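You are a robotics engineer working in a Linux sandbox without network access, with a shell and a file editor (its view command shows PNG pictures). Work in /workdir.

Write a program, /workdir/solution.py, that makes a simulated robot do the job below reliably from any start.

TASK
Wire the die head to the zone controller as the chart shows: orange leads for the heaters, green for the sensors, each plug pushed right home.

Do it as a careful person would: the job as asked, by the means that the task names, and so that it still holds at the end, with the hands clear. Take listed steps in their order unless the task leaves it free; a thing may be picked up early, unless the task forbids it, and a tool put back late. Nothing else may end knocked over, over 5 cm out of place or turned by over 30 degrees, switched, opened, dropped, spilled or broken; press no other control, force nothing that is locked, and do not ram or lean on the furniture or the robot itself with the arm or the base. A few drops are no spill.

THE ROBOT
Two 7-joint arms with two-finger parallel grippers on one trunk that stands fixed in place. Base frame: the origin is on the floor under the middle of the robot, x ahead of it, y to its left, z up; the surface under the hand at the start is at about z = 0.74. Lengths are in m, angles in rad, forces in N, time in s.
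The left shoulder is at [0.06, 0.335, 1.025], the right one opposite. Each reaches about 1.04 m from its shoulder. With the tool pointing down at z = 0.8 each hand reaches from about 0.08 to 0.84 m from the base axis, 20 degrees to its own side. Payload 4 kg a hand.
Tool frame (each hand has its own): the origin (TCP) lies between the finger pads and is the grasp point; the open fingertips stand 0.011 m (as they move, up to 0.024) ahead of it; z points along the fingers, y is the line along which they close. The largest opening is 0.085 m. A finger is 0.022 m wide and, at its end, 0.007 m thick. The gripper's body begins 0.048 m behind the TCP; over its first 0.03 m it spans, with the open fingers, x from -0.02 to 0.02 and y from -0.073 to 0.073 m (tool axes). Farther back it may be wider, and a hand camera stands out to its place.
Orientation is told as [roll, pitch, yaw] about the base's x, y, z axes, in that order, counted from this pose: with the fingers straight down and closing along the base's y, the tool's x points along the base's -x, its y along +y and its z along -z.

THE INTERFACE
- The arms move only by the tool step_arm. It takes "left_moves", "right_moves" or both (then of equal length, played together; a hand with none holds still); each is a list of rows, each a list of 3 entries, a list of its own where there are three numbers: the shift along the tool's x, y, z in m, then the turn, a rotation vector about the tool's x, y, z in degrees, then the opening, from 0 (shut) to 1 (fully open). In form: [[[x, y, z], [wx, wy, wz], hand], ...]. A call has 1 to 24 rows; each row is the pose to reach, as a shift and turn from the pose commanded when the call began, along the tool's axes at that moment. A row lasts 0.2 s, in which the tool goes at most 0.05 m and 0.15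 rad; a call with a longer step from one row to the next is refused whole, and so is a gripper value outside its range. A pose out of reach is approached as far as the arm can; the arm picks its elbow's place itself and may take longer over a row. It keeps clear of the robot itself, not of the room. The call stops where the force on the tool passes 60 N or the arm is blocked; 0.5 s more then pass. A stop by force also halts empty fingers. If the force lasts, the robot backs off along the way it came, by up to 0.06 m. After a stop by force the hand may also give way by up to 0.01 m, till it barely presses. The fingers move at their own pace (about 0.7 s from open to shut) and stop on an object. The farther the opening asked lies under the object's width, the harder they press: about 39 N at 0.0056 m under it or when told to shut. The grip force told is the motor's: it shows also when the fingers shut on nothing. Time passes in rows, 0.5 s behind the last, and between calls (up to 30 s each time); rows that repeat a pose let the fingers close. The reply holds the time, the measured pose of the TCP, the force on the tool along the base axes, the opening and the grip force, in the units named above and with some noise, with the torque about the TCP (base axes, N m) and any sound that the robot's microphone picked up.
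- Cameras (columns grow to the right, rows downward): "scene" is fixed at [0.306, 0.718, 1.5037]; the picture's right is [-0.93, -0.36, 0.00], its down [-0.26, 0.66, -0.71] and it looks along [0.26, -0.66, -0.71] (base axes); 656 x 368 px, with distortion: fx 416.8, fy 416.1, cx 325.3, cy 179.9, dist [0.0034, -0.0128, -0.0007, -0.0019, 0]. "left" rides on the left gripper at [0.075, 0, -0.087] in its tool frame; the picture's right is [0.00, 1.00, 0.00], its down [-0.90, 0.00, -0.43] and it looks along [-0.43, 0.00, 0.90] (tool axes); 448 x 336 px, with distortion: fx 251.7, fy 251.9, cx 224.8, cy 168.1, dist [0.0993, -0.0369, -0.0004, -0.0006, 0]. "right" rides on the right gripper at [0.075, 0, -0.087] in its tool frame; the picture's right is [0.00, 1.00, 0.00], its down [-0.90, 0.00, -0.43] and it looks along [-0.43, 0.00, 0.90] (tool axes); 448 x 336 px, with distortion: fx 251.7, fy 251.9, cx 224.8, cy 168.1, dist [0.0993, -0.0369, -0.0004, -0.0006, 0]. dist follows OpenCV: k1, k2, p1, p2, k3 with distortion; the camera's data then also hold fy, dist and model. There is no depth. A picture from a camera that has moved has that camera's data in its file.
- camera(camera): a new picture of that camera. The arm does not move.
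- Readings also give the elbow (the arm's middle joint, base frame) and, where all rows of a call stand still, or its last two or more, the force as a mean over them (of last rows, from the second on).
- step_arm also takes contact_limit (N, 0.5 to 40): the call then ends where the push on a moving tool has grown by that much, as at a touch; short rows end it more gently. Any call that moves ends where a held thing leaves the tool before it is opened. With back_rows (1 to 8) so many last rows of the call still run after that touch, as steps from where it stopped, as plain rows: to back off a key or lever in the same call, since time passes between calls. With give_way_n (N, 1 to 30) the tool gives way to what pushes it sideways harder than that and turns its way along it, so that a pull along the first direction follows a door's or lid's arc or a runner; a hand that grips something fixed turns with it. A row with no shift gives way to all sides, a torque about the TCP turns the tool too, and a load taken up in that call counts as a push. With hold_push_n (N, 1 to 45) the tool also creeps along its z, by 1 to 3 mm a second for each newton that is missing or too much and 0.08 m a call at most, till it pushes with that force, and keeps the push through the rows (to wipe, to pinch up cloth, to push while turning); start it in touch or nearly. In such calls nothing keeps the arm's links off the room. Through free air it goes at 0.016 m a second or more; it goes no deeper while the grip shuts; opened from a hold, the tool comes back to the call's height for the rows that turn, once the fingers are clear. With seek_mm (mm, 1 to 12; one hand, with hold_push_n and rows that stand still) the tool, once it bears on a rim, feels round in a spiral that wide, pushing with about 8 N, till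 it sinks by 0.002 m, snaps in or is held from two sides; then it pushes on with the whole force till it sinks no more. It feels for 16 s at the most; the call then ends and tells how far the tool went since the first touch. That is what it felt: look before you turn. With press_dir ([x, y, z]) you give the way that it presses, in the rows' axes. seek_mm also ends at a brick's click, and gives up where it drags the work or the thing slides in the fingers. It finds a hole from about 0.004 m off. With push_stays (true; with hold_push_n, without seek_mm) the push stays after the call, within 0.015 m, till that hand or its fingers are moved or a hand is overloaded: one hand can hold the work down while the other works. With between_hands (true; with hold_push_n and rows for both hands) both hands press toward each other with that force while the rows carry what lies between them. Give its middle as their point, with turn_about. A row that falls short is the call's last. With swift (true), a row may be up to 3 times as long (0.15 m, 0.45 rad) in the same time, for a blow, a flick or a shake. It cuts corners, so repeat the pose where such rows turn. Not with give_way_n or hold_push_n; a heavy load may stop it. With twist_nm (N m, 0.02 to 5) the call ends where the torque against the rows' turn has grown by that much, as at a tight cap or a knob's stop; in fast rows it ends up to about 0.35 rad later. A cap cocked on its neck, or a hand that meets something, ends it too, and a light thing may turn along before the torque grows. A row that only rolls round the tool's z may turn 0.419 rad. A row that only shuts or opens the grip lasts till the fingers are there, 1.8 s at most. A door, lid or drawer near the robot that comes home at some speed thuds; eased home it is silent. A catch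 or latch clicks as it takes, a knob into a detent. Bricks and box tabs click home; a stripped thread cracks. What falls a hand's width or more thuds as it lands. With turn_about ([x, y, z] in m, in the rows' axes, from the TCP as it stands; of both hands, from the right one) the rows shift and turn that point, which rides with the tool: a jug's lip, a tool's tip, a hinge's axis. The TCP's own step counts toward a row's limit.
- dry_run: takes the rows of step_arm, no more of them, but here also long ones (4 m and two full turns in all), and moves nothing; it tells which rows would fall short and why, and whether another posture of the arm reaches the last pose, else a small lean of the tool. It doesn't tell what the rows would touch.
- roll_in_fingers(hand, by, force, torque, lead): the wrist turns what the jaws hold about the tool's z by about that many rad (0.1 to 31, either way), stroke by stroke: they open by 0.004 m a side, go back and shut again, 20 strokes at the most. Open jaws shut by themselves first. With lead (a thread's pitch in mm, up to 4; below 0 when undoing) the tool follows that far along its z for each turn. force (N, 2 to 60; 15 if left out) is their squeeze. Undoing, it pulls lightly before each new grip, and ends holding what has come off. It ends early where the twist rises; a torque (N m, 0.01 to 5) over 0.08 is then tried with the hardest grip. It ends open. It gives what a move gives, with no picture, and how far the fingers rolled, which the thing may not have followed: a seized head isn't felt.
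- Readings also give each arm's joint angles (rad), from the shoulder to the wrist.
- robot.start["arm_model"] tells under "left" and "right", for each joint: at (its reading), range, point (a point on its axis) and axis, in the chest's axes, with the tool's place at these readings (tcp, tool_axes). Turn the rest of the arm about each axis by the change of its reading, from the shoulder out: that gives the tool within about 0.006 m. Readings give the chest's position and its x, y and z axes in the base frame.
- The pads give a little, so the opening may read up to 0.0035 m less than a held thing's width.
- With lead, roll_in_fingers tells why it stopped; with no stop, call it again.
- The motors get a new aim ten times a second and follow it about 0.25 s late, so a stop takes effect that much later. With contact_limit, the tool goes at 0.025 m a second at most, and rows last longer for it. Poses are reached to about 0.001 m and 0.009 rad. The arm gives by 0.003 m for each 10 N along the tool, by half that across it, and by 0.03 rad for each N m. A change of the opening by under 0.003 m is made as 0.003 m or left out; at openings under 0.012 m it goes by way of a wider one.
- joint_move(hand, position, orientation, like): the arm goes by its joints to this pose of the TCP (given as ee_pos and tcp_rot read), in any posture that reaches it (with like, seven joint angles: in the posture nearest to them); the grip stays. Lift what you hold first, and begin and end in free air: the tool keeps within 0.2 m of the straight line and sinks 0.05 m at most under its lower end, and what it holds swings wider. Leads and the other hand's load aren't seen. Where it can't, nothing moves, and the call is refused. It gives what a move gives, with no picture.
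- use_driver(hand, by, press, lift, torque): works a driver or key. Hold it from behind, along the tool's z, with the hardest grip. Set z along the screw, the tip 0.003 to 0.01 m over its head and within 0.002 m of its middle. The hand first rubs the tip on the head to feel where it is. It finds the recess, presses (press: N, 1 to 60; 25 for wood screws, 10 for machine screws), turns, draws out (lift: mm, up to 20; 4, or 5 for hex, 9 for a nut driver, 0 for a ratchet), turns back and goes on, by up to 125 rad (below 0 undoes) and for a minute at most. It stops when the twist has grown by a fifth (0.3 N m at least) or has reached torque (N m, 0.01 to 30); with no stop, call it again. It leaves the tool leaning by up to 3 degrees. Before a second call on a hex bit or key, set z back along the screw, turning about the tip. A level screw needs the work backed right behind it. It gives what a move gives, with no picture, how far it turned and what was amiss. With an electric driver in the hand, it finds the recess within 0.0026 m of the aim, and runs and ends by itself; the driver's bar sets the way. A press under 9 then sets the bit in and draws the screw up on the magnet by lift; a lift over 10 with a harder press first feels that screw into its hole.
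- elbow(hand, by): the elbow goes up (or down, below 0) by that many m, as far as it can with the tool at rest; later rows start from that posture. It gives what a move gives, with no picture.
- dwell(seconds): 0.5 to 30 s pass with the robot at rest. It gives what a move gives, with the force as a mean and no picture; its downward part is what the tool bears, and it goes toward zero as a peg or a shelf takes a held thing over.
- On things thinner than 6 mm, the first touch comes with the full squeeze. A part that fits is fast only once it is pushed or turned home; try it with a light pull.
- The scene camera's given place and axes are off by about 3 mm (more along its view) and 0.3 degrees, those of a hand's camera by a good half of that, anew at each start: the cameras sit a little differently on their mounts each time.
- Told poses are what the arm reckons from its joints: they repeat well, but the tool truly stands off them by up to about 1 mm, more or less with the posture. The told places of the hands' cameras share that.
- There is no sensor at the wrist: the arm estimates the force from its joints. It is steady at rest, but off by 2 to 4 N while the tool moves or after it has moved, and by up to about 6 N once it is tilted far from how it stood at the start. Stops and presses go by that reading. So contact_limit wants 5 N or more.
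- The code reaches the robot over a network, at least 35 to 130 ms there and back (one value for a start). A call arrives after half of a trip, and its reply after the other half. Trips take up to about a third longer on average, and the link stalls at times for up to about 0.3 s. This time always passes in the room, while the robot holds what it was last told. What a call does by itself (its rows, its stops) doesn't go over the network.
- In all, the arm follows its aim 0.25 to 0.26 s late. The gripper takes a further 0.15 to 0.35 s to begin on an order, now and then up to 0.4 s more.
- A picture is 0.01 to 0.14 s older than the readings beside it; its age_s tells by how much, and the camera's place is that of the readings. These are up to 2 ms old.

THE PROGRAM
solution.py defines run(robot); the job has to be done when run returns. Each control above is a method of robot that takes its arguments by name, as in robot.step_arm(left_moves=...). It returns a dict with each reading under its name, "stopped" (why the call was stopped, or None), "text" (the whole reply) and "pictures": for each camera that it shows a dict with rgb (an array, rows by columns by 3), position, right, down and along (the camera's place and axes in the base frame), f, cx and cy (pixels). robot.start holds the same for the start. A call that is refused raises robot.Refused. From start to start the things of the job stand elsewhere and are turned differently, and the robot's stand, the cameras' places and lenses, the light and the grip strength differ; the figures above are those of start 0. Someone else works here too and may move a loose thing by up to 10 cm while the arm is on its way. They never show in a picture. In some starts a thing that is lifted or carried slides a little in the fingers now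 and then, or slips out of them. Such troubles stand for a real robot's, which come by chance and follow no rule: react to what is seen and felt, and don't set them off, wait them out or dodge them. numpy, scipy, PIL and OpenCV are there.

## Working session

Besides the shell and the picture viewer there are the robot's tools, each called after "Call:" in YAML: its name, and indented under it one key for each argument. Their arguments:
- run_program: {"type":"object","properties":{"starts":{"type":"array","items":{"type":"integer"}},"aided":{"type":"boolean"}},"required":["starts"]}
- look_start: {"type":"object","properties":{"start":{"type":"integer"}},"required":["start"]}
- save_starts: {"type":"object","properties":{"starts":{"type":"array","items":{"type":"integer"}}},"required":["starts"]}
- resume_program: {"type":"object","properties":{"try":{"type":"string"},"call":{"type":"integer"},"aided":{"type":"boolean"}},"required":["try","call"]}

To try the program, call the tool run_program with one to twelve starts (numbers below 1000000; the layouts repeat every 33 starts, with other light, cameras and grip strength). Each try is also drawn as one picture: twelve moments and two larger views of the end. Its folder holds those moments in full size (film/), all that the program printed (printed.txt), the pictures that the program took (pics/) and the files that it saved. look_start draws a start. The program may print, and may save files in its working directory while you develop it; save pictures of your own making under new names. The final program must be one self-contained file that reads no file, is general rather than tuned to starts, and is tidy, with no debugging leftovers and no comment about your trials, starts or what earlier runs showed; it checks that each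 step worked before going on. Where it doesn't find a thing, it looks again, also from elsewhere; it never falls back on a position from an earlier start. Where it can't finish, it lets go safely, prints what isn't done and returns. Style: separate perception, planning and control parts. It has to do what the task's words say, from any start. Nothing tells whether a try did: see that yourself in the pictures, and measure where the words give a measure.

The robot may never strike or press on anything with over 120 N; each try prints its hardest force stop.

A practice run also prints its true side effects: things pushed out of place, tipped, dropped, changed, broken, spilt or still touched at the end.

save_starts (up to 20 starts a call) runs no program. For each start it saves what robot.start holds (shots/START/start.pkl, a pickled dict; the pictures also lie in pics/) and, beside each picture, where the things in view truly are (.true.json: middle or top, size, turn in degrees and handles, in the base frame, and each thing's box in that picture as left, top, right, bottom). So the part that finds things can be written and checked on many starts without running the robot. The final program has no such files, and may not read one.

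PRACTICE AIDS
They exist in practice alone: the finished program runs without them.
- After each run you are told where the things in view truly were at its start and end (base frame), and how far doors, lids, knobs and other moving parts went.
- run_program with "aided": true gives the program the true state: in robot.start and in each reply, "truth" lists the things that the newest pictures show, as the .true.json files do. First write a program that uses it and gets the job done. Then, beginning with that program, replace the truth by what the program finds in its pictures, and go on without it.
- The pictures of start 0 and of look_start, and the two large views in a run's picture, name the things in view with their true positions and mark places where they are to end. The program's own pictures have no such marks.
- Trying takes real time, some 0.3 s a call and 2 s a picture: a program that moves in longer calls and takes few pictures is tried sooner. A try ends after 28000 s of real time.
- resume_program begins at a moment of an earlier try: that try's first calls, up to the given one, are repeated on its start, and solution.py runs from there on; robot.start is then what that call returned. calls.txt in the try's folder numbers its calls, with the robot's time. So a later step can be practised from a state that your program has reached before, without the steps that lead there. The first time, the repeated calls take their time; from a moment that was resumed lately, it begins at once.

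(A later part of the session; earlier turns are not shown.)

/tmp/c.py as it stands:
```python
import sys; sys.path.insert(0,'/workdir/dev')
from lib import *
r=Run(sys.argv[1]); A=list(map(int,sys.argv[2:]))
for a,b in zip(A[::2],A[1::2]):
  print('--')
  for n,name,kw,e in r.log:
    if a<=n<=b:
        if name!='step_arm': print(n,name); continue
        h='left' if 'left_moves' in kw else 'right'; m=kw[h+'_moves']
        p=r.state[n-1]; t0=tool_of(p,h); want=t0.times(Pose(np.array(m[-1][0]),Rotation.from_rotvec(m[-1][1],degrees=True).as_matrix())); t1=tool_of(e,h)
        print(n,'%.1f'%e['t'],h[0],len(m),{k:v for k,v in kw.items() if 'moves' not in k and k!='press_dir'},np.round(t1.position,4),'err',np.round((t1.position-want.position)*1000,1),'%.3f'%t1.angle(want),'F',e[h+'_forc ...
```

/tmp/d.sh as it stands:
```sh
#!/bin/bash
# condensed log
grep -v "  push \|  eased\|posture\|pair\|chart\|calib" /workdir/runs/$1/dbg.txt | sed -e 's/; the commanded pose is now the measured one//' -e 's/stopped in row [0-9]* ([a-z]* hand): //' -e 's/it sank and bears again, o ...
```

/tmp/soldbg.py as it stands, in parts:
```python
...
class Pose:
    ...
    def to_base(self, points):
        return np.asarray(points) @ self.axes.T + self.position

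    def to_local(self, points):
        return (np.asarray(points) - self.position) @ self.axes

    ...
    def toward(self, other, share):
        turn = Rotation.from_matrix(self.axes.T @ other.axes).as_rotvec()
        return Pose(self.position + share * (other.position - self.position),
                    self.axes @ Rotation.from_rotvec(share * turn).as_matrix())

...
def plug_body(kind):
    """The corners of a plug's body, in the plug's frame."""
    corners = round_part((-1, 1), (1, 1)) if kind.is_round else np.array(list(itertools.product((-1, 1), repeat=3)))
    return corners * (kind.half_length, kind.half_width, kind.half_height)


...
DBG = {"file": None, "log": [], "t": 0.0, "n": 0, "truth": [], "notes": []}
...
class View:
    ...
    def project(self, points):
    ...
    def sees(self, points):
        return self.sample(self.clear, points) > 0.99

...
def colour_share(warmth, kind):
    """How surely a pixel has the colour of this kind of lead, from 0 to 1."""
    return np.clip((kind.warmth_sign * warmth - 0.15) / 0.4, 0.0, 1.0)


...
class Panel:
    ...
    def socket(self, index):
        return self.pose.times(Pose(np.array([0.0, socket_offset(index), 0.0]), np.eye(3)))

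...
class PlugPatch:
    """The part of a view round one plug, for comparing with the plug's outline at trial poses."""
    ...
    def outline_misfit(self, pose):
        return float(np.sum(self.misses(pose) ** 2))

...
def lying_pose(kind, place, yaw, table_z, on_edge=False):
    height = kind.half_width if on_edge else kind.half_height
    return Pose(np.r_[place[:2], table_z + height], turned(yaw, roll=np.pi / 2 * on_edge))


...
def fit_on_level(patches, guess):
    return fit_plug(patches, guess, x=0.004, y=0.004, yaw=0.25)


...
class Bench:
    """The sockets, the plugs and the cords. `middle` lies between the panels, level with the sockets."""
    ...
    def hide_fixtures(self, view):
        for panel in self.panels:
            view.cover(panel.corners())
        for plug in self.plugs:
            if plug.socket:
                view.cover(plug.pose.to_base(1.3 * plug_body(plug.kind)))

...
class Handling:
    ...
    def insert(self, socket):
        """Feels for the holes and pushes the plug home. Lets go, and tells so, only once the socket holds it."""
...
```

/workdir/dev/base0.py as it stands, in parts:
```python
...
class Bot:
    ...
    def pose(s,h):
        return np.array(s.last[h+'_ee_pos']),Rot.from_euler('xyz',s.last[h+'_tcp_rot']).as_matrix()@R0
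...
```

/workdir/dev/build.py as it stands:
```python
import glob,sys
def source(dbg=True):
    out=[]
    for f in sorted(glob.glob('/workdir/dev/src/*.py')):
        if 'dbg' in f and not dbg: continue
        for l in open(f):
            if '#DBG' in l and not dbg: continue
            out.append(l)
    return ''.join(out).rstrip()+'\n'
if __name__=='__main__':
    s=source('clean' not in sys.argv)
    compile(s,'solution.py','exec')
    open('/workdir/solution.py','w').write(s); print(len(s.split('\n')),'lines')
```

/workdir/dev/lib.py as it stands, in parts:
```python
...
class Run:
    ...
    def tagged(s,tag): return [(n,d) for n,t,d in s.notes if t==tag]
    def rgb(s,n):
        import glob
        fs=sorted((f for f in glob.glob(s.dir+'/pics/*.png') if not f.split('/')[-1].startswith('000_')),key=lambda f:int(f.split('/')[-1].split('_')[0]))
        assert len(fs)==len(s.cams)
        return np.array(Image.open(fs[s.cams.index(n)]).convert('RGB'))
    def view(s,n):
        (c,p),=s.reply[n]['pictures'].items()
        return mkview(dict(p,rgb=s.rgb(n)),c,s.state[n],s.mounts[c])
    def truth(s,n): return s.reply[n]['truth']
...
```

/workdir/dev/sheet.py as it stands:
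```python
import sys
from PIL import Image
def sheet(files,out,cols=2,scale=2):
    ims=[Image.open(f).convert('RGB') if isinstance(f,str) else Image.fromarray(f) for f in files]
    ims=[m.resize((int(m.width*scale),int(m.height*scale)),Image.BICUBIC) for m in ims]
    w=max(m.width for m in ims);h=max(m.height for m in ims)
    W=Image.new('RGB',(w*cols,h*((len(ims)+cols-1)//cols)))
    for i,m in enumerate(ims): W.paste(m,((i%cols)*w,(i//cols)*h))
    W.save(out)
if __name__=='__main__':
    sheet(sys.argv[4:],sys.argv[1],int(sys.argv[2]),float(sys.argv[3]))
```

```bash
cd /workdir && cat dev/lib.py | head -80; ls runs/010_start4 runs/010_start4/pics | head -30; python3 /tmp/c.py 010_start4 503 541
```

```text
import sys; sys.path.insert(0,'/workdir/dev')
import build
open('/tmp/soldbg.py','w').write(build.source())
sys.path.insert(0,'/tmp')
from soldbg import *
from sheet import sheet
import pickle
def tool_of(st,c): return Pose(np.array(st[c+'_ee_pos']),Rotation.from_euler('xyz',st[c+'_tcp_rot']).as_matrix()@TOOL_DOWN)
def mkview(pic,c,st,m=np.zeros(6)): return View(pic,c,tool_of(st,c),st[c+'_width'],m)
def load5(s):
    L=pickle.load(open(f'/workdir/runs/005_start{s}/log.pkl','rb'))
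    return [mkview(r['pictures'][c],c,r['state']) for c,r in L],L
def tplugs(truth):
    out=[]
    for t in truth:
        if t['name'].endswith('plug'):
            k=HEATER if 'orange' in t['name'] else SENSOR
            out.append((k,np.array(t['centre']),np.radians(t['yaw']+90),t))
    return out
def draw_plug(im,v,g,z,off=(0,0)):
    for part,col in zip([plug_body(g.kind),np.array([[-0.0138,0,0],[-0.0243,0,0]])],[(255,255,0),(0,255,255),(255,0,255)]):
        h=cv2.convexHull((((v.project(g.pose.to_base(part))-off+0.5)*z-0.5)*8).astype(np.int32))
        cv2.polylines(im,[h],True,col,1,cv2.LINE_AA,3)
def crop_plug(v,g,z=None,size=220,chan=None):
    c=v.project(g.pose.position); r=int(0.04/g.pixel_size); z=size/(2*r)
    off=np.round(c).astype(int)-r
    src=v.rgb if chan is None else np.dstack([chan*255]*3)
    src=cv2.copyMakeBorder(src.astype(np.float32),400,400,400,400,cv2.BORDER_CONSTANT)
    im=np.clip(cv2.resize(src[off[1]+400:off[1]+400+2*r,off[0]+400:off[0]+400+2*r],(size,size),interpolation=cv2.INTER_LINEAR),0,255).astype(np.uint8)
    draw_plug(im,v,g,z,off)
    cv2.putText(im,'%.2f %.0f'%(g.misfit,np.degrees(wrapped(g.pose.yaw))),(3,14),0,0.5,(255,60,60),1)
    return im
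from PIL import Image
def unplain(x):
    if isinstance(x,tuple) and x and isinstance(x[0],str) and x[0]=='pose': return Pose(x[1],x[2])
    if isinstance(x,str) and x in('heater','sensor'): return HEATER if x=='heater' else SENSOR
    if isinstance(x,(list,tuple)): return [unplain(y) for y in x]
    if isinstance(x,dict): return {k:unplain(y) for k,y in x.items()}
    return x
class Run:
    def __init__(s,name):
        s.dir='/workdir/runs/'+name; d=pickle.load(open(s.dir+'/log.pkl','rb'))
        s.log=d['log']; s.notes=[(n,t,unplain(pickle.loads(b))) for n,t,b in d['notes']]
        s.state={}; st=None; s.reply={}
        for n,name,kw,e in s.log:
            if 'left_ee_pos' in e: st=e
            s.state[n]=st; s.reply[n]=e
        c=s.tagged('calib'); s.mounts=c[0][1][0] if c else dict.fromkeys(HANDS,np.zeros(6))
        s.panels=[Panel(p) for p in c[0][1][1]] if c else None
        s.cams=[n for n,name,kw,e in s.log if name=='camera']
    def tagged(s,tag): return [(n,d) for n,t,d in s.notes if t==tag]
    def rgb(s,n):
        import glob
        fs=sorted((f for f in glob.glob(s.dir+'/pics/*.png') if not f.split('/')[-1].startswith('000_')),key=lambda f:int(f.split('/')[-1].split('_')[0]))
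        assert len(fs)==len(s.cams)
        return np.array(Image.open(fs[s.cams.index(n)]).convert('RGB'))
    def view(s,n):
        (c,p),=s.reply[n]['pictures'].items()
        return mkview(dict(p,rgb=s.rgb(n)),c,s.state[n],s.mounts[c])
    def truth(s,n): return s.reply[n]['truth']
def mosaic(views,mid,step=0.0015,z=0.745,x0=-0.38,x1=0.1,yw=0.56):
    g=plane_grid(np.r_[mid[:2],z],-heading(np.pi/2),-heading(0),np.arange(-yw,yw,step),np.arange(-x1,-x0,step))
    best=np.full(g.shape[:2],9.);out=np.zeros(g.shape,np.uint8)
    for v in views:
        d=np.linalg.norm(g-v.pose.position,axis=-1)+9*(~v.sees(g))
        im=np.dstack([v.sample(v.rgb[...,k],g) for k in range(3)])
        out[d<best]=im[d<best]; best=np.minimum(best,d)
    return out
runs/010_start4:
calls.txt
dbg.txt
film
film.png
log.pkl
pics
printed.txt
solution.py

runs/010_start4/pics:
000_left.json
000_left.png
000_right.json
000_right.png
000_scene.json
000_scene.png
002_left.json
002_left.png
003_right.json
003_right.png
006_left.json
006_left.png
007_right.json
007_right.png
009_left.json
009_left.png
010_right.json
010_right.png
013_left.json
--
503 camera
504 812.8 r 4 {} [0.5645 0.2389 0.8317] err [-0.1  0.5  0.7] 0.005 F [-1.8, -0.4, 1.5] w 0.0248   
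505 814.5 r 6 {'contact_limit': 12.0} [0.5694 0.2383 0.8106] err [ 0.8 -0.1 -0.4] 0.009 F [-3.4, 1.9, 1.6] w 0.0248   
506 815.5 r 2 {} [0.5681 0.2379 0.8111] err [-0.5 -0.5  0.1] 0.008 F [-3.2, 1.9, 0.2] w 0.0248   
507 820.9 r 8 {'hold_push_n': 14.0, 'seek_mm': 5} [0.5818 0.238  0.8126] err [13.7  0.1  1.5] 0.093 F [-3.4, 2.8, -1.3] w 0.0248  stopped in row 8 (right hand): it sank and bears a [0.826, 1.236, -0.578, 0.714, -2.075, -1.176, -1.391]
508 821.7 r 1 {} [0.5797 0.2373 0.8093] err [-3.  -0.5 -2.4] 0.006 F [-6.6, -0.1, 0.1] w 0.0248   
509 822.5 r 1 {} [0.5797 0.2372 0.8093] err [-2.4  0.2 -0.1] 0.006 F [-10.6, -1.7, 1.1] w 0.0248   
510 823.2 r 1 {} [0.5797 0.2372 0.8094] err [-2.4  0.5 -0.1] 0.006 F [-14.4, -2.9, 2.2] w 0.0248   
511 824.0 r 1 {} [0.5795 0.2373 0.8092] err [-2.6  0.7 -0.5] 0.004 F [-15.4, -3.6, 1.1] w 0.0248   
512 824.7 r 1 {} [0.5797 0.2372 0.8093] err [-2.3  0.6 -0.2] 0.005 F [-19.8, -4.0, 2.5] w 0.0248   
513 825.5 r 1 {} [0.5797 0.2372 0.8093] err [-2.5  0.7 -0.4] 0.005 F [-23.3, -5.2, 3.1] w 0.0248   
514 826.3 r 1 {} [0.5797 0.2372 0.8094] err [-2.5  0.8 -0.3] 0.005 F [-26.4, -6.1, 3.6] w 0.0248   
515 827.0 r 1 {} [0.5797 0.2372 0.8094] err [-2.4  0.9 -0.4] 0.007 F [-28.3, -5.6, 3.3] w 0.0248   
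516 827.8 r 1 {} [0.5798 0.2372 0.8096] err [-2.3  0.8 -0.2] 0.012 F [-31.4, -5.9, 3.5] w 0.0248   
517 828.6 r 1 {} [0.5797 0.2372 0.8094] err [-2.4  0.9 -0.6] 0.004 F [-31.8, -5.4, 3.9] w 0.0248   
518 829.3 r 1 {} [0.5798 0.2372 0.8095] err [-2.4  0.7 -0.4] 0.006 F [-32.8, -5.2, 4.2] w 0.0248   
519 830.1 r 1 {} [0.5799 0.2373 0.8097] err [-2.3  0.8 -0.3] 0.008 F [-33.6, -4.8, 5.2] w 0.0248   
520 831.0 r 1 {} [0.5799 0.2374 0.8097] err [-2.2  0.8 -0.6] 0.010 F [-34.0, -4.6, 5.8] w 0.0248   
521 831.8 r 1 {} [0.5799 0.2374 0.8096] err [-2.1  0.7 -0.7] 0.009 F [-32.9, -3.1, 6.1] w 0.0248   
522 834.2 r 9 {} [0.58   0.2373 0.8098] err [34.3 -8.9  5.7] 0.066 F [-1.7, 2.4, -0.2] w 0.0248   [0.84, 1.201, -0.527, 0.841, -1.998, -1.098, -1.518]
523 835.3 r 1 {} [0.58   0.237  0.8091] err [ 0.  -0.3 -0.7] 0.010 F [-2.1, 2.1, -0.3] w 0.0367   
524 836.9 r 5 {} [0.5443 0.2386 0.8205] err [0.3 0.4 0.6] 0.007 F [-0.9, 0.4, 3.2] w 0.0367   
525 838.2 r 1 {} [0.5442 0.2386 0.8204] err [-0.1  0.  -0.1] 0.009 F [-1.6, 0.7, 3.4] w 0.0109   
526 840.0 r 6 {'contact_limit': 9.0} [0.5548 0.2381 0.8029] err [-0.1 -0.1 -0.2] 0.005 F [-2.9, 2.4, 3.6] w 0.0109   
527 840.7 r 1 {} [0.5566 0.2382 0.8028] err [-0.7  0.2 -0.1] 0.007 F [-3.1, 1.2, 2.5] w 0.0109   
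528 841.5 r 1 {} [0.5592 0.2375 0.8024] err [ 0.1 -0.4 -0.3] 0.010 F [-3.8, -0.1, 2.8] w 0.0109   
529 842.3 r 1 {} [0.5593 0.2381 0.8019] err [-2.4  0.7 -0.4] 0.008 F [-5.3, 1.0, 3.0] w 0.0109   
530 843.0 r 1 {} [0.5594 0.2384 0.8015] err [-2.3  0.5 -0.3] 0.004 F [-9.4, 0.2, 2.3] w 0.0109   
531 843.9 r 1 {} [0.5595 0.2386 0.8014] err [-2.4  0.4  0.1] 0.003 F [-12.7, -2.2, 3.4] w 0.0109   
532 844.7 r 1 {} [0.5597 0.2386 0.8012] err [-2.3  0.5 -0.2] 0.005 F [-14.7, -1.9, 3.7] w 0.0109   
533 845.4 r 1 {} [0.5599 0.239  0.8009] err [-2.2  0.9 -0.3] 0.006 F [-18.6, -1.2, 4.6] w 0.0112   
534 846.2 r 1 {} [0.56   0.2391 0.8009] err [-2.4  0.4 -0.1] 0.004 F [-21.6, -1.6, 3.8] w 0.0112   
535 847.0 r 1 {} [0.56   0.2392 0.8009] err [-2.5  0.5  0. ] 0.004 F [-23.4, -2.2, 4.8] w 0.0112   
536 847.7 r 1 {} [0.5601 0.2393 0.8005] err [-2.4  0.6 -0.5] 0.002 F [-27.0, -2.8, 4.8] w 0.0112   
537 848.5 r 1 {} [0.5602 0.2394 0.8005] err [-2.4  0.6 -0.1] 0.006 F [-30.7, -4.1, 6.2] w 0.0116   
538 849.4 r 1 {} [0.5603 0.2396 0.8001] err [-2.3  0.8 -0.6] 0.005 F [-33.2, -2.4, 6.1] w 0.0116   
539 850.2 r 1 {} [0.5604 0.2397 0.8002] err [-2.2  0.6 -0.1] 0.009 F [-35.1, -4.4, 7.2] w 0.0116   
540 851.0 r 1 {} [0.5603 0.2396 0.8   ] err [-1.9  0.6 -0.5] 0.005 F [-34.9, -2.7, 6.8] w 0.0116   
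541 852.9 r 7 {} [0.5592 0.2394 0.8008] err [27.1 -7.1  3.5] 0.041 F [-4.4, 1.6, 1.1] w 0.0109   [0.86, 1.189, -0.517, 0.906, -1.979, -1.082, -1.595]
```

```bash
cd /workdir && cat > /tmp/z.py <<'E'
# z.py RUN n:x,y,z[:r] ... crops round a base-frame place (or socket index) in the camera call nearest to n
import sys; sys.path.insert(0,'/workdir/dev')
from lib import *
R=None; ims=[]
for a in sys.argv[1:]:
    if ':' not in a: R=Run(a); continue
    p=a.split(':'); n=min(R.cams,key=lambda c:abs(c-int(p[0]))); v=R.view(n)
    if p[1]=='all':
        im=cv2.resize(R.rgb(n),(480,360),interpolation=cv2.INTER_CUBIC)
    else:
        if ',' in p[1]:
            q=list(map(float,p[1].split(','))); mid=R.panels[0].pose.toward(R.panels[1].pose,.5)
            place=mid.to_base([q[0],q[1],-0.042]) if len(q)==2 else np.array(q)
        else: k=int(p[1]); place=R.panels[k//6].socket(k%6).position-(0.015,0,0)
        rad=float(p[2]) if len(p)>2 else 0.05
        c=v.project(place); r=rad/(v.pose.to_local(place)[2]/v.focal[0])
        z=180/r; M=np.array([[z,0,240-z*c[0]],[0,z,180-z*c[1]]])
        im=cv2.warpAffine(R.rgb(n),M,(480,360),flags=cv2.INTER_CUBIC)
    im=np.ascontiguousarray(im); cv2.putText(im,'%s %d %s'%(R.dir[-7:],n,v.hand),(3,14),0,.5,(255,255,0)); ims.append(im)
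while len(ims)%3 and len(ims)>3: ims.append(np.zeros_like(ims[0]))
k=min(3,len(ims)) if len(ims)!=4 else 2
Image.fromarray(np.vstack([np.hstack(ims[i:i+k]) for i in range(0,len(ims),k)])).save('/workdir/v/a.png')
E
python3 - <<'E'
import sys; sys.path.insert(0,'/workdir/dev')
from lib import *
print([(n,list(Run('010_start4').reply[n]['pictures'])[0][0]) for n in [c for c in Run('010_start4').cams if 490<c<660][:30]])
E
python3 /tmp/z.py 010_start4 503:all 653:3:0.06 805:3:0.06 010_start2 364:all 406:4:0.07 767:4:0.07
```

```text
[(491, 'r'), (494, 'r'), (501, 'r'), (503, 'r'), (545, 'l'), (546, 'r'), (548, 'l'), (549, 'r'), (551, 'l'), (552, 'r'), (566, 'l'), (567, 'r'), (569, 'l'), (570, 'r'), (572, 'l'), (573, 'r'), (576, 'r'), (582, 'r'), (585, 'r'), (605, 'l'), (606, 'r'), (608, 'l'), (609, 'r'), (611, 'l'), (612, 'r'), (615, 'r'), (621, 'r'), (624, 'r'), (647, 'l'), (648, 'r')]
```

View /workdir/v/a.png

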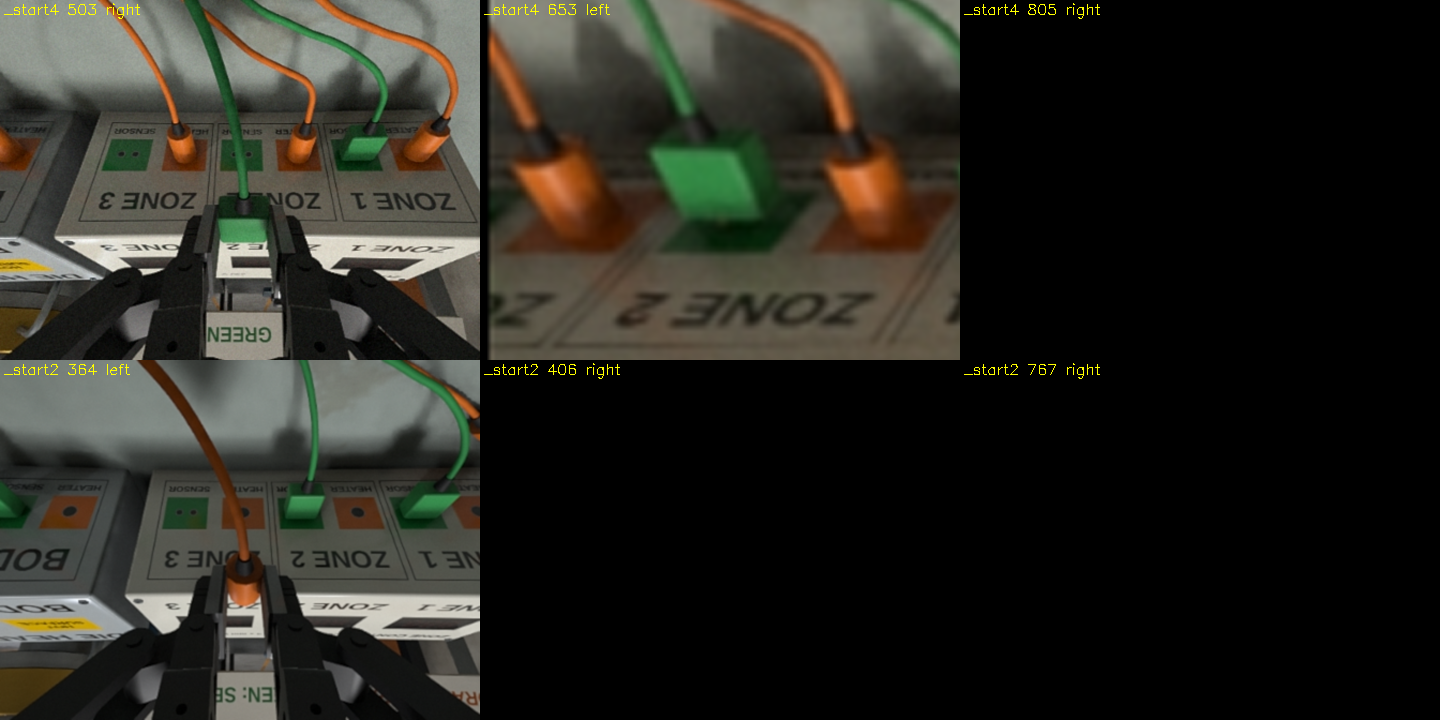

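```bash
cd /workdir && cat > /tmp/tr.py <<'E'
import sys; sys.path.insert(0,'/workdir/dev')
from lib import *
R=Run(sys.argv[1]); k=int(sys.argv[2]); S=R.panels[k//6].socket(k%6); last=None
for n in R.cams:
    T=[t for t in R.truth(n) if t['name'].endswith('plug') and np.linalg.norm(S.to_local(t['centre'])-(-0.015,0,0))<0.015]
    if T:
        t=T[0]; s=(tuple(t['centre']),t['yaw'],t.get('tilt'))
        if s!=last: print(n,np.round(S.to_local(t['centre'])*1000,1),{k:v for k,v in t.items() if k not in('centre','name','box','boxes')} if last is None else (t['yaw'],t.get('tilt')))
        last=s
E
python3 /tmp/tr.py 010_start2 4; python3 /tmp/tr.py 010_start2 2;  python3 /tmp/tr.py 010_start2 10; python3 /tmp/tr.py 010_start4 3; python3 /tmp/tr.py 010_start4 1; python3 /tmp/c.py 010_start2 484 502 | cut -c1-150; grep -n "^#\?367\|^ *367\|^ *485" runs/010_start2/calls.txt | cut -c1-300
```

```text
402 [-19.1  -0.3  -2.4] {'size': [0.018, 0.018, 0.05], 'yaw': -90.0, 'tilt': 93, 'foot_top_z': [0.777, 0.801]}
740 [-20.1  -0.3  -2.4] (-89.0, 92)
763 [-20.1  -1.3  -2.4] (-89.0, 92)
519 [-13.8  -0.3  -1.4] {'size': [0.018, 0.018, 0.05], 'yaw': -89.0, 'tilt': 91, 'foot_top_z': [0.779, 0.8]}
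678 [-14.8  -1.3  -1.4] (-88.0, 90)
717 [-14.8  -0.3  -2.4] (-89.0, 92)
733 [-14.8  -0.3  -2.4] (-91.0, 93)
740 [-14.8  -1.3  -1.4] (-88.0, 90)
756 [-14.8  -1.3  -1.4] (-88.0, 91)
345 [-13.8   0.3  -1.4] {'size': [0.018, 0.018, 0.05], 'yaw': -90.0, 'tilt': 90, 'foot_top_z': [0.78, 0.799]}
545 [-16.2  -1.2  -0.6] {'size': [0.025, 0.014, 0.051], 'yaw': -92.0, 'tilt': 91, 'foot_top_z': [0.782, 0.797]}
725 [-17.2  -1.2  -1.6] (-92.0, 91)
760 [-17.2  -1.2  -1.6] (-90.0, 91)
795 [-17.2  -1.2  -1.6] (-91.0, 92)
62 [-11.3  -1.2  -0.6] {'size': [0.025, 0.014, 0.051], 'yaw': -90.0, 'tilt': 90, 'foot_top_z': [0.783, 0.797]}
368 [-12.3  -2.2  -0.6] (-89.0, 90)
501 [-12.3  -1.2  -0.6] (-89.0, 90)
--
484 841.0 l 2 {} [0.6272 0.1324 0.8107] err [-0.3 -0.8  0.8] 0.009 F [-0.4, 0.6, 0.5] w 0.0179   
485 858.8 l 8 {'hold_push_n': 14.0, 'seek_mm': 5} [0.6417 0.1315 0.8093] err [14.5 -0.9 -1.4] 0.088 F [-9.9, 0.8, 11.1] w 0.0179   [0.047, 0.991, -0.7
486 859.7 l 1 {} [0.6413 0.1335 0.8085] err [-2.2  0.4 -0.7] 0.008 F [-13.0, 1.8, 11.6] w 0.0179   
487 860.5 l 1 {} [0.6415 0.1334 0.8085] err [-2.2 -0.3 -0. ] 0.010 F [-19.2, 3.1, 13.6] w 0.0179   
488 861.4 l 1 {} [0.6415 0.1333 0.8083] err [-2.3 -0.3 -0.4] 0.006 F [-22.2, 3.5, 14.9] w 0.0179   
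489 862.2 l 1 {} [0.6415 0.1334 0.8082] err [-2.4 -0.2 -0.5] 0.002 F [-24.8, 3.0, 14.7] w 0.0179   
490 863.0 l 1 {} [0.642  0.133  0.8081] err [-2.  -0.6 -0.5] 0.010 F [-31.5, 4.6, 17.4] w 0.0179   
491 863.9 l 1 {} [0.6423 0.1333 0.8079] err [-2.  -0.2 -0.8] 0.007 F [-33.2, 2.8, 16.1] w 0.0179   
492 864.7 l 1 {} [0.6432 0.1335 0.8077] err [-1.5  0.1 -0.7] 0.005 F [-36.1, 3.5, 15.7] w 0.0179   
493 865.5 l 1 {} [0.6448 0.1336 0.8072] err [-0.8 -0.2 -0.9] 0.003 F [-36.1, 2.7, 13.3] w 0.0179   
494 866.4 l 1 {} [0.6482 0.1336 0.8059] err [ 0.9 -0.2 -1.5] 0.003 F [-33.8, 2.2, 10.8] w 0.0179   
495 867.2 l 1 {} [0.649  0.1336 0.8056] err [-1.7 -0.2 -0.3] 0.005 F [-37.3, 2.8, 11.6] w 0.0179   
496 868.1 l 1 {} [0.6491 0.1335 0.8057] err [-2.4 -0.3  0.1] 0.008 F [-41.3, 4.2, 12.9] w 0.0179   
497 869.7 l 5 {} [0.6492 0.1336 0.8058] err [19.   1.9  6.1] 0.047 F [-11.0, 1.6, 12.4] w 0.0179   [-0.021, 0.991, -0.752, 1.372, -2.232, -0.934, -0.9
498 871.4 l 1 {} [0.6491 0.1337 0.8058] err [-0.1  0.1  0. ] 0.004 F [-1.6, -0.1, 0.8] w 0.0304   
499 873.0 l 5 {} [0.614  0.1353 0.8237] err [ 2.7  2.1 -6.8] 0.009 F [0.3, -0.2, 0.7] w 0.0304   
500 874.2 l 1 {} [0.6142 0.1355 0.8228] err [ 0.2  0.2 -0.9] 0.000 F [0.1, -0.3, 1.4] w 0.0113   
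501 875.7 l 4 {'contact_limit': 9.0} [0.6149 0.1332 0.8113] err [-0.6 -0.   0.4] 0.006 F [-1.5, 0.9, 1.8] w 0.0113   
502 876.5 l 1 {} [0.617  0.1325 0.8118] err [-0.5 -0.6  0.5] 0.007 F [-3.2, 1.2, 1.2] w 0.0113   
367:367 674.6 s step_arm
485:485 858.8 s step_arm
```

```bash
cd /workdir && /tmp/d.sh 010_start13 | cut -c1-150 | grep -v "down\|sank\|snap$\|shut 0.0\| aim\| held"
```

```text
#30 == plug 9 sensor [-0.092 -0.102] -22 -> 9 right lean 12 entry [0. 0.] risk 0.00 cost 0.70
#47 seek 5 [ 5.9 -1.5 -0.3] False
#58 pushed [ 4.3 0.1 -1.1] [-20. -1. 2.] True
#70 == plug 10 sensor [-0.057 -0.022] -32 -> 1 left lean 12 entry [0. 0.] risk 0.00 cost -0.19
#85 seek 5 [ 5.3 -1.8 0.7] False
#95 pushed [ 4.5 -0.5 -1.1] [-21. 1. 4.] True
#107 == plug 4 heater [-0.058 0.033] 18 -> 8 right lean 12 entry [0. 0.] risk 0.00 cost 0.74
#122 seek 5 [ 3.9 -1.2 -0.6] False
#133 pushed [ 4.6 0.9 -1.5] [-20. -2. 2.] True
#145 == plug 5 heater [-0.085 0.111] 32 -> 0 left lean 17 entry [0. 0.] risk 1.00 cost 0.81
#159 seek 5 [ 6.8 -2.5 5. ] False
#169 pushed [ 5. 0.8 -2.7] [-21. -1. 3.] True
#181 == plug 0 heater [-0.067 -0.182] 3 -> 4 left lean 12 entry [-60. 0.] risk 0.24 cost 1.42
#197 seek 5 [ 4.3 -2.5 2.5] False
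#210 pushed [ 6.5 1.4 -2.3] [-21. 2. 1.] True
#222 == plug 1 heater [-0.064 -0.266] -49 -> 10 right lean 12 entry [0. 0.] risk 0.00 cost -0.17
#238 seek 5 [ 3.9 -1.9 1.3] False
#247 pushed [ 2.8 0. -2.6] [-21. -2. 3.] True
#259 == plug 8 sensor [-0.087 0.168] 17 -> 7 right lean 33 entry [-80. 0.] risk 0.99 cost 2.33
#272 FAILED
#281 moved 8 [-0.0 0.1] [-0.0 0.1] 7 0.1 
#281 == plug 8 sensor [-0.058 0.17 ] 7 -> 7 left lean 12 entry [ 0. -25.] risk 0.73 cost 2.04
#296 seek 5 [ 6. -1.9 0.3] False
#307 pushed [ 4.7 -0.1 -0.9] [-21. 4. 3.] True
#319 == plug 6 sensor [-0.112 0.25 ] 25 -> 3 right lean 33 entry [-15. 0.] risk 0.17 cost 0.26
#335 seek 5 [ 2.9 -1.3 -0.4] False
#345 pushed [ 9.6 -0.7 -2.2] [-19. 0. 3.] True
#357 == plug 7 sensor [ 0.032 -0.347] 8 -> [-0.102 -0.369] right lean 3 entry [0. 0.] CORD risk 0.00 cost 3.04
#377 == plug 7 sensor [-0.039 -0.357] 8 -> 11 right lean 12 entry [0. 0.] risk 0.00 cost 1.64
#392 seek 5 [ 6.4 -1.6 -0.4] False
#401 pushed [ 6.6 0.2 -1. ] [-21. -2. 2.] True
#413 == plug 11 sensor [ 0.045 -0.432] 11 -> 5 right lean 12 entry [0. 0.] risk 0.00 cost -0.13
#428 seek 5 [ 7.1 -1.5 0.7] False
#440 pushed [ 5.9 -0.3 -1.3] [-20. -2. 1.] True
#452 == plug 2 heater [0.066 0.346] 18 -> [-0.218 0.222] left lean 3 entry [ 0. 25.] CORD risk 0.20 cost 4.91
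#473 moved 2 [-0.0 0.2] [-0.0 0.288 ] 31 0.026 
#473 moved 3 [0.039 0.4] [-0.0 0.3] 25 0.0 
#473 == plug 2 heater [-0.071 0.288] 31 -> 6 left lean 12 entry [-45. 0.] risk 0.18 cost 1.77
#488 seek 5 [ 4.7 -1.6 0.6] False
#497 pushed [ 3.7 1.2 -1.4] [-20. 4. 4.] True
#509 moved 3 [-0.0 0.3] [-0.0 0.3] 65 0.0 
#509 == plug 3 heater [-0.039 0.379] 65 -> [-0.11 0.36] left lean 12 entry [0. 0.] risk 0.00 cost 1.32
#519 ~ ['left an: row 18 (row 18: joint 6, 7 at its end (1 is at the shoulder); short by 0.003 m and 0.157 rad)']
#523 FAILED
#532 == plug 3 heater [-0.04 0.377] 55 -> [-0.075 0.33 ] left lean 12 entry [0. 0.] risk 0.00 cost 2.21
#542 ~ ['left an: row 19 (row 19: joint 6, 7 at its end (1 is at the shoulder); short by 0.001 m and 0.07 rad)']
#546 FAILED
#555 == plug 3 heater [-0.04 0.377] 51 -> 2 left lean 12 entry [0. 0.] risk 0.00 cost 1.83
#569 seek 5 [ 4. -2. 0.9] False
#580 pushed [ 3.5 -0.4 -1.6] [-22. 1. 3.] True
#596 inspect heater socket 1 of the controller -1.2 0.1 0.659 [-1.5 -1.6 -1.7] yaw -0 tilt 90
#600 thumb heater socket 2 of the controller [-0.5 -0.3 0.1] 0.0112
#614 pushed [ 2.9 -0.1 -0.5] [-41. 0. 4.] False
#622 thumb sensor socket 1 of the die head [ 0.1 -0.3 0.2] 0.0112
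#636 pushed [ 2.2 0.5 -0.4] [-39. -5. 5.] False
#653 inspect heater socket 1 of the controller -1.6 0.1 0.6 [-1.5 -1.6 -1.7] yaw -0 tilt 90
```

```bash
cd /workdir && python3 /tmp/c.py 010_start2 502 519 365 380 | cut -c1-130; python3 - <<'E'
import sys; sys.path.insert(0,'/workdir/dev')
from lib import *
R=Run('010_start2')
for n in (367,485,51,47): print(n,R.reply[n]['text'][:700].replace('\n',' | '),'\n')
E
```

```text
--
502 876.5 l 1 {} [0.617  0.1325 0.8118] err [-0.5 -0.6  0.5] 0.007 F [-3.2, 1.2, 1.2] w 0.0113   
503 877.4 l 1 {} [0.617  0.1323 0.8111] err [-2.4 -0.3 -0.6] 0.005 F [-7.2, 1.6, 1.2] w 0.0113   
504 878.2 l 1 {} [0.6173 0.132  0.811 ] err [-2.1 -0.3 -0. ] 0.011 F [-12.7, 2.1, 3.4] w 0.0117   
505 879.1 l 1 {} [0.6173 0.132  0.8107] err [-2.3 -0.2 -0.4] 0.007 F [-15.8, 2.6, 3.0] w 0.0121   
506 879.9 l 1 {} [0.6172 0.1321 0.8103] err [-2.5 -0.1 -0.5] 0.004 F [-18.3, 2.9, 3.6] w 0.0121   
507 880.7 l 1 {} [0.6176 0.132  0.8103] err [-2.1 -0.3 -0.2] 0.013 F [-24.3, 4.1, 4.5] w 0.0121   
508 881.6 l 1 {} [0.6175 0.1319 0.8097] err [-2.4 -0.5 -0.8] 0.003 F [-27.2, 4.5, 4.8] w 0.0125   
509 882.5 l 1 {} [0.6177 0.1322 0.8095] err [-2.3 -0.1 -0.5] 0.005 F [-30.7, 4.4, 5.0] w 0.0125   
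510 883.4 l 1 {} [0.6178 0.1326 0.8093] err [-2.3  0.  -0.5] 0.008 F [-34.9, 4.4, 5.4] w 0.0125   
511 884.2 l 1 {} [0.6179 0.1326 0.8092] err [-1.5 -0.3 -0.4] 0.009 F [-37.3, 5.5, 6.0] w 0.0125   
512 885.0 l 1 {} [0.6178 0.1326 0.8091] err [-1.2 -0.4 -0.5] 0.001 F [-37.5, 4.0, 4.4] w 0.0125   
513 885.9 l 1 {} [0.6179 0.1327 0.8092] err [-1.1 -0.2 -0.2] 0.004 F [-39.3, 4.2, 5.1] w 0.0125   
514 886.7 l 1 {} [0.6181 0.1325 0.8097] err [-0.6 -0.6  0.2] 0.003 F [-41.6, 4.0, 8.0] w 0.0125   
515 889.1 l 6 {} [0.6179 0.1318 0.8099] err [23.2  3.1  3.5] 0.059 F [-1.5, 0.8, 0.5] w 0.0109 snap  [-0.019, 0.93, -0.742, 1.492,
516 890.1 l 2 {} [0.6156 0.1323 0.8096] err [ 0.7  0.5 -0.3] 0.002 F [-1.2, 0.0, -0.6] w 0.0109   
517 892.2 l 7 {} [0.5786 0.1325 0.9294] err [0.4 0.4 1.1] 0.000 F [0.1, -0.6, 0.2] w 0.0109   
518 894.4 l 8 {} [0.4742 0.0896 1.0373] err [ 0.3 -0.4  0.3] 0.006 F [-0.5, 0.3, -0.8] w 0.0846   
519 camera
--
365 655.1 l 4 {} [0.6162 0.0415 0.831 ] err [-0.5  0.2  0.7] 0.005 F [-0.8, -0.7, -0.7] w 0.0179   
366 657.0 l 6 {'contact_limit': 12.0} [0.6207 0.0413 0.8104] err [ 0.  -0.1  0.1] 0.005 F [-0.9, 0.1, -0.2] w 0.0179   
367 674.6 l 8 {'hold_push_n': 14.0, 'seek_mm': 5} [0.6347 0.0395 0.809 ] err [14.  -1.8 -1.4] 0.087 F [-5.3, 0.7, -0.1] w 0.0179  
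368 675.6 l 1 {} [0.6343 0.0414 0.8078] err [-2.1  0.5 -0.8] 0.012 F [-10.2, 1.4, 0.8] w 0.0175   
369 676.5 l 1 {} [0.6342 0.0415 0.8076] err [-2.4 -0.1 -0.2] 0.004 F [-13.7, 2.7, 2.2] w 0.0175   
370 677.3 l 1 {} [0.6342 0.0416 0.8076] err [-2.4 -0.1 -0.2] 0.005 F [-16.6, 2.8, 1.8] w 0.0175   
371 678.2 l 1 {} [0.6342 0.0415 0.8075] err [-2.4 -0.3 -0.2] 0.005 F [-22.5, 4.7, 4.0] w 0.0175   
372 679.0 l 1 {} [0.6345 0.0415 0.8074] err [-2.2 -0.4 -0.5] 0.007 F [-25.2, 5.2, 5.3] w 0.0179   
373 679.9 l 1 {} [0.6349 0.0415 0.8072] err [-2.  -0.4 -0.7] 0.007 F [-28.9, 5.4, 5.1] w 0.0179   
374 680.7 l 1 {} [0.6368 0.0415 0.8067] err [-0.5 -0.5 -1. ] 0.007 F [-30.2, 5.4, 4.6] w 0.0179   
375 681.6 l 1 {} [0.6375 0.0416 0.8068] err [-1.7 -0.4 -0.3] 0.006 F [-31.5, 5.3, 3.8] w 0.0179   
376 682.4 l 1 {} [0.6394 0.0419 0.8067] err [-0.6 -0.2 -0.5] 0.004 F [-32.4, 3.7, 2.2] w 0.0175   
377 683.3 l 1 {} [0.6413 0.0417 0.8063] err [-0.5 -0.5 -0.6] 0.005 F [-33.1, 3.7, 1.9] w 0.0175   
378 684.1 l 1 {} [0.6427 0.042  0.8063] err [-1.1  0.1 -0.2] 0.005 F [-34.4, 4.1, 2.4] w 0.0175   
379 685.7 l 5 {} [0.6428 0.042  0.8064] err [18.3  2.2  5.2] 0.033 F [-6.1, -0.5, -0.5] w 0.0175   [0.314, 0.888, -0.478, 1.635, -
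380 687.4 l 1 {} [0.6427 0.042  0.8063] err [-0.1  0.  -0.1] 0.003 F [-1.1, 0.4, 0.0] w 0.0296   
367 t: 674.6 | left_ee_pos: [0.6347, 0.0395, 0.809] | left_tcp_rot: [0.084, -0.529, -0.033] | left_force: [-5.3, 0.7, -0.1] | left_mean force: [-8.5, 0.99, -0.57] | left_wrist_torque: [0.23, 0.16, 0.07] | left_width: 0.0179 | left_finger_force: 41.7 | left_joint angles: [0.335, 0.909, -0.524, 1.564, -1.824, -0.775, -1.609] | left_elbow: [0.374, 0.2279, 1.286] | right_ee_pos: [0.4879, -0.4693, 1.0526] | right_tcp_rot: [0.0, -0.209, -0.002] | right_force: [-1.5, 0.4, 2.0] | right_mean force: [-1.43, 0.27, 1.99] | right_wrist_torque: [0.09, -0.34, -0.05] | right_width: 0.0846 | right_finger_force: 0.1 | right_joint angles: [-1.143, 0.387, -1.096, 1.602, -2.793, -1.159, 0.003] | right_elbow: [0.1158, -0.4739, 1.417] | left joints allow  

485 t: 858.8 | left_ee_pos: [0.6417, 0.1315, 0.8093] | left_tcp_rot: [0.084, -0.183, -0.004] | left_force: [-9.9, 0.8, 11.1] | left_mean force: [-8.86, 1.47, 1.26] | left_wrist_torque: [0.08, -0.02, 0.36] | left_width: 0.0179 | left_finger_force: 41.5 | left_joint angles: [0.047, 0.991, -0.724, 1.33, -2.232, -1.03, -0.986] | left_elbow: [0.4099, 0.321, 1.2591] | right_ee_pos: [0.4865, -0.4702, 1.0524] | right_tcp_rot: [-0.002, -0.213, -0.001] | right_force: [-0.8, 1.1, 3.5] | right_mean force: [-0.62, 0.84, 3.24] | right_wrist_torque: [-0.05, -0.19, -0.2] | right_width: 0.085 | right_finger_force: 0.2 | right_joint angles: [-1.264, 0.642, -1.543, 1.607, -2.431, -1.323, -0.318] | right_elbow: [0.1239, -0.5691, 1.366] | left joints al 

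51 t: 102.8 | left_ee_pos: [0.4871, 0.3689, 1.053] | left_tcp_rot: [0.005, -0.209, -0.005] | left_force: [-1.0, -0.2, 0.9] | left_wrist_torque: [0.05, 0.0, -0.05] | left_width: 0.085 | left_finger_force: 0.1 | left_joint angles: [-0.925, 0.297, -1.063, 1.672, -2.829, -1.126, -0.194] | left_elbow: [0.1241, 0.4289, 1.429] | right_ee_pos: [0.6469, -0.187, 0.8101] | right_tcp_rot: [-0.007, -0.211, -0.005] | right_force: [-20.2, -0.1, 5.9] | right_wrist_torque: [-0.1, 0.03, 0.13] | right_width: 0.0179 | right_finger_force: 41.8 | right_joint angles: [-0.093, 0.923, -0.674, 1.456, -2.307, -0.848, -0.871] | right_elbow: [0.391, -0.3669, 1.282] | right joints allow a turn about the tool's z of: [2.618, -4.189] | chest position: [-0.0005, 

47 t: 99.5 | left_ee_pos: [0.4874, 0.3689, 1.0529] | left_tcp_rot: [0.005, -0.209, -0.005] | left_force: [-0.9, -0.3, 0.9] | left_mean force: [-0.99, -0.46, 0.82] | left_wrist_torque: [0.13, 0.06, -0.05] | left_width: 0.085 | left_finger_force: 0.1 | left_joint angles: [-0.925, 0.297, -1.063, 1.672, -2.829, -1.124, -0.194] | left_elbow: [0.1241, 0.4289, 1.429] | right_ee_pos: [0.6436, -0.188, 0.8106] | right_tcp_rot: [0.057, -0.165, -0.025] | right_force: [-8.0, 2.2, 3.1] | right_mean force: [-8.28, 2.08, 2.08] | right_wrist_torque: [-0.05, 0.06, 0.12] | right_width: 0.0179 | right_finger_force: 41.9 | right_joint angles: [-0.154, 0.944, -0.73, 1.435, -2.365, -0.867, -0.803] | right_elbow: [0.3927, -0.3882, 1.2751] | right joints a 
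```

```bash
cd /workdir && cat > /tmp/f1.py <<'E'
import sys; sys.path.insert(0,'/workdir/dev')
from lib import *
import soldbg; soldbg.DBG['file']='off'
R=Run(sys.argv[1]); n,d=min(R.tagged('survey'),key=lambda s:abs(s[0]-int(sys.argv[2]))); k=int(sys.argv[3])
V=[R.view(c) for c in [c for c in R.cams if c<=n][-d[0]:]]
b=Bench(R.panels,[(0,1),(1,0),(2,2)])
for v in V: b.hide_fixtures(v)
kind,pose=d[1][k][:2]
flat=lying_pose(kind,pose.position,pose.yaw,b.table_z)
V=[v for v in V if v.sees(pose.position) and np.linalg.norm(v.pose.position-pose.position)<0.5]
P=[PlugPatch(v,kind,pose.position) for v in V]; flat=fit_on_level(P,flat); ims=[]
for v,p in zip(V,P):
    print(v.hand,v.pose.position.round(2),'flat %.3f raised %.3f'%(p.outline_misfit(flat),p.outline_misfit(pose)),'own',(flat.to_local(fit_on_level([p],flat).position)*1000).round(1),'%.3f'%p.outline_misfit(fit_on_level([p],flat)))
    c=v.project(pose.position); r=0.03/p.pixel_size; z=150/r; M=np.array([[z,0,150-z*c[0]],[0,z,150-z*c[1]]])
    im=np.clip(cv2.warpAffine(v.rgb,M,(300,300),flags=cv2.INTER_CUBIC),0,255).astype(np.uint8)
    col=cv2.warpAffine(colour_share(v.warmth,kind)*255*v.clear,M,(300,300),flags=cv2.INTER_NEAREST); col=np.dstack([col]*3).astype(np.uint8)
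    for q,cc in((flat,(0,255,255)),(pose,(255,0,255))):
        h=cv2.convexHull(((v.project(q.to_base(plug_body(kind)))@M[:,:2].T+M[:,2])*8).astype(np.int32))
        for i in (im,col): cv2.polylines(i,[h],True,cc,1,cv2.LINE_AA,3)
    ims.append(np.vstack([im,col]))
Image.fromarray(np.hstack(ims)).save('/workdir/v/a.png')
E
python3 /tmp/f1.py 010_start2 104 5; grep calib runs/010_start*/dbg.txt | cut -c1-260
```

```text
left [0.4  0.09 1.13] flat 0.089 raised 0.054 own [1.4 0.5 0. ] 0.055
left [0.52 0.22 1.09] flat 0.101 raised 0.049 own [-0.2  0.2  0. ] 0.098
left [0.4  0.37 1.13] flat 0.149 raised 0.119 own [-0.6 -1.3  0. ] 0.115
runs/010_start13/dbg.txt:[12 #15] calib 56 0.1273 0.5008 [ 0.666   0.2117  0.0018  0.6665 -0.1088 -0.0017  0.7917] [[1.5, 0.7, -1.0, -2.4, -0.9, 0.3], [1.1, 0.9, 1.1, 1.9, 5.5, -2.9]]
runs/010_start2/dbg.txt:[12 #15] calib 61 0.2033 0.5273 [ 0.6659  0.1104  0.003   0.6661 -0.2103 -0.003   0.7914] [[-1.4, 1.4, -3.7, -0.3, -0.3, -1.4], [-0.0, 2.0, -1.6, -3.4, 2.4, -2.4]]
runs/010_start4/dbg.txt:[14 #15] calib 58 0.1214 0.3358 [ 0.6142  0.2612 -0.0006  0.6143 -0.0586 -0.      0.7906] [[-1.1, -1.7, -0.8, -0.9, 0.6, -4.6], [-1.0, 0.1, -3.2, 0.6, -1.1, -2.7]]
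```

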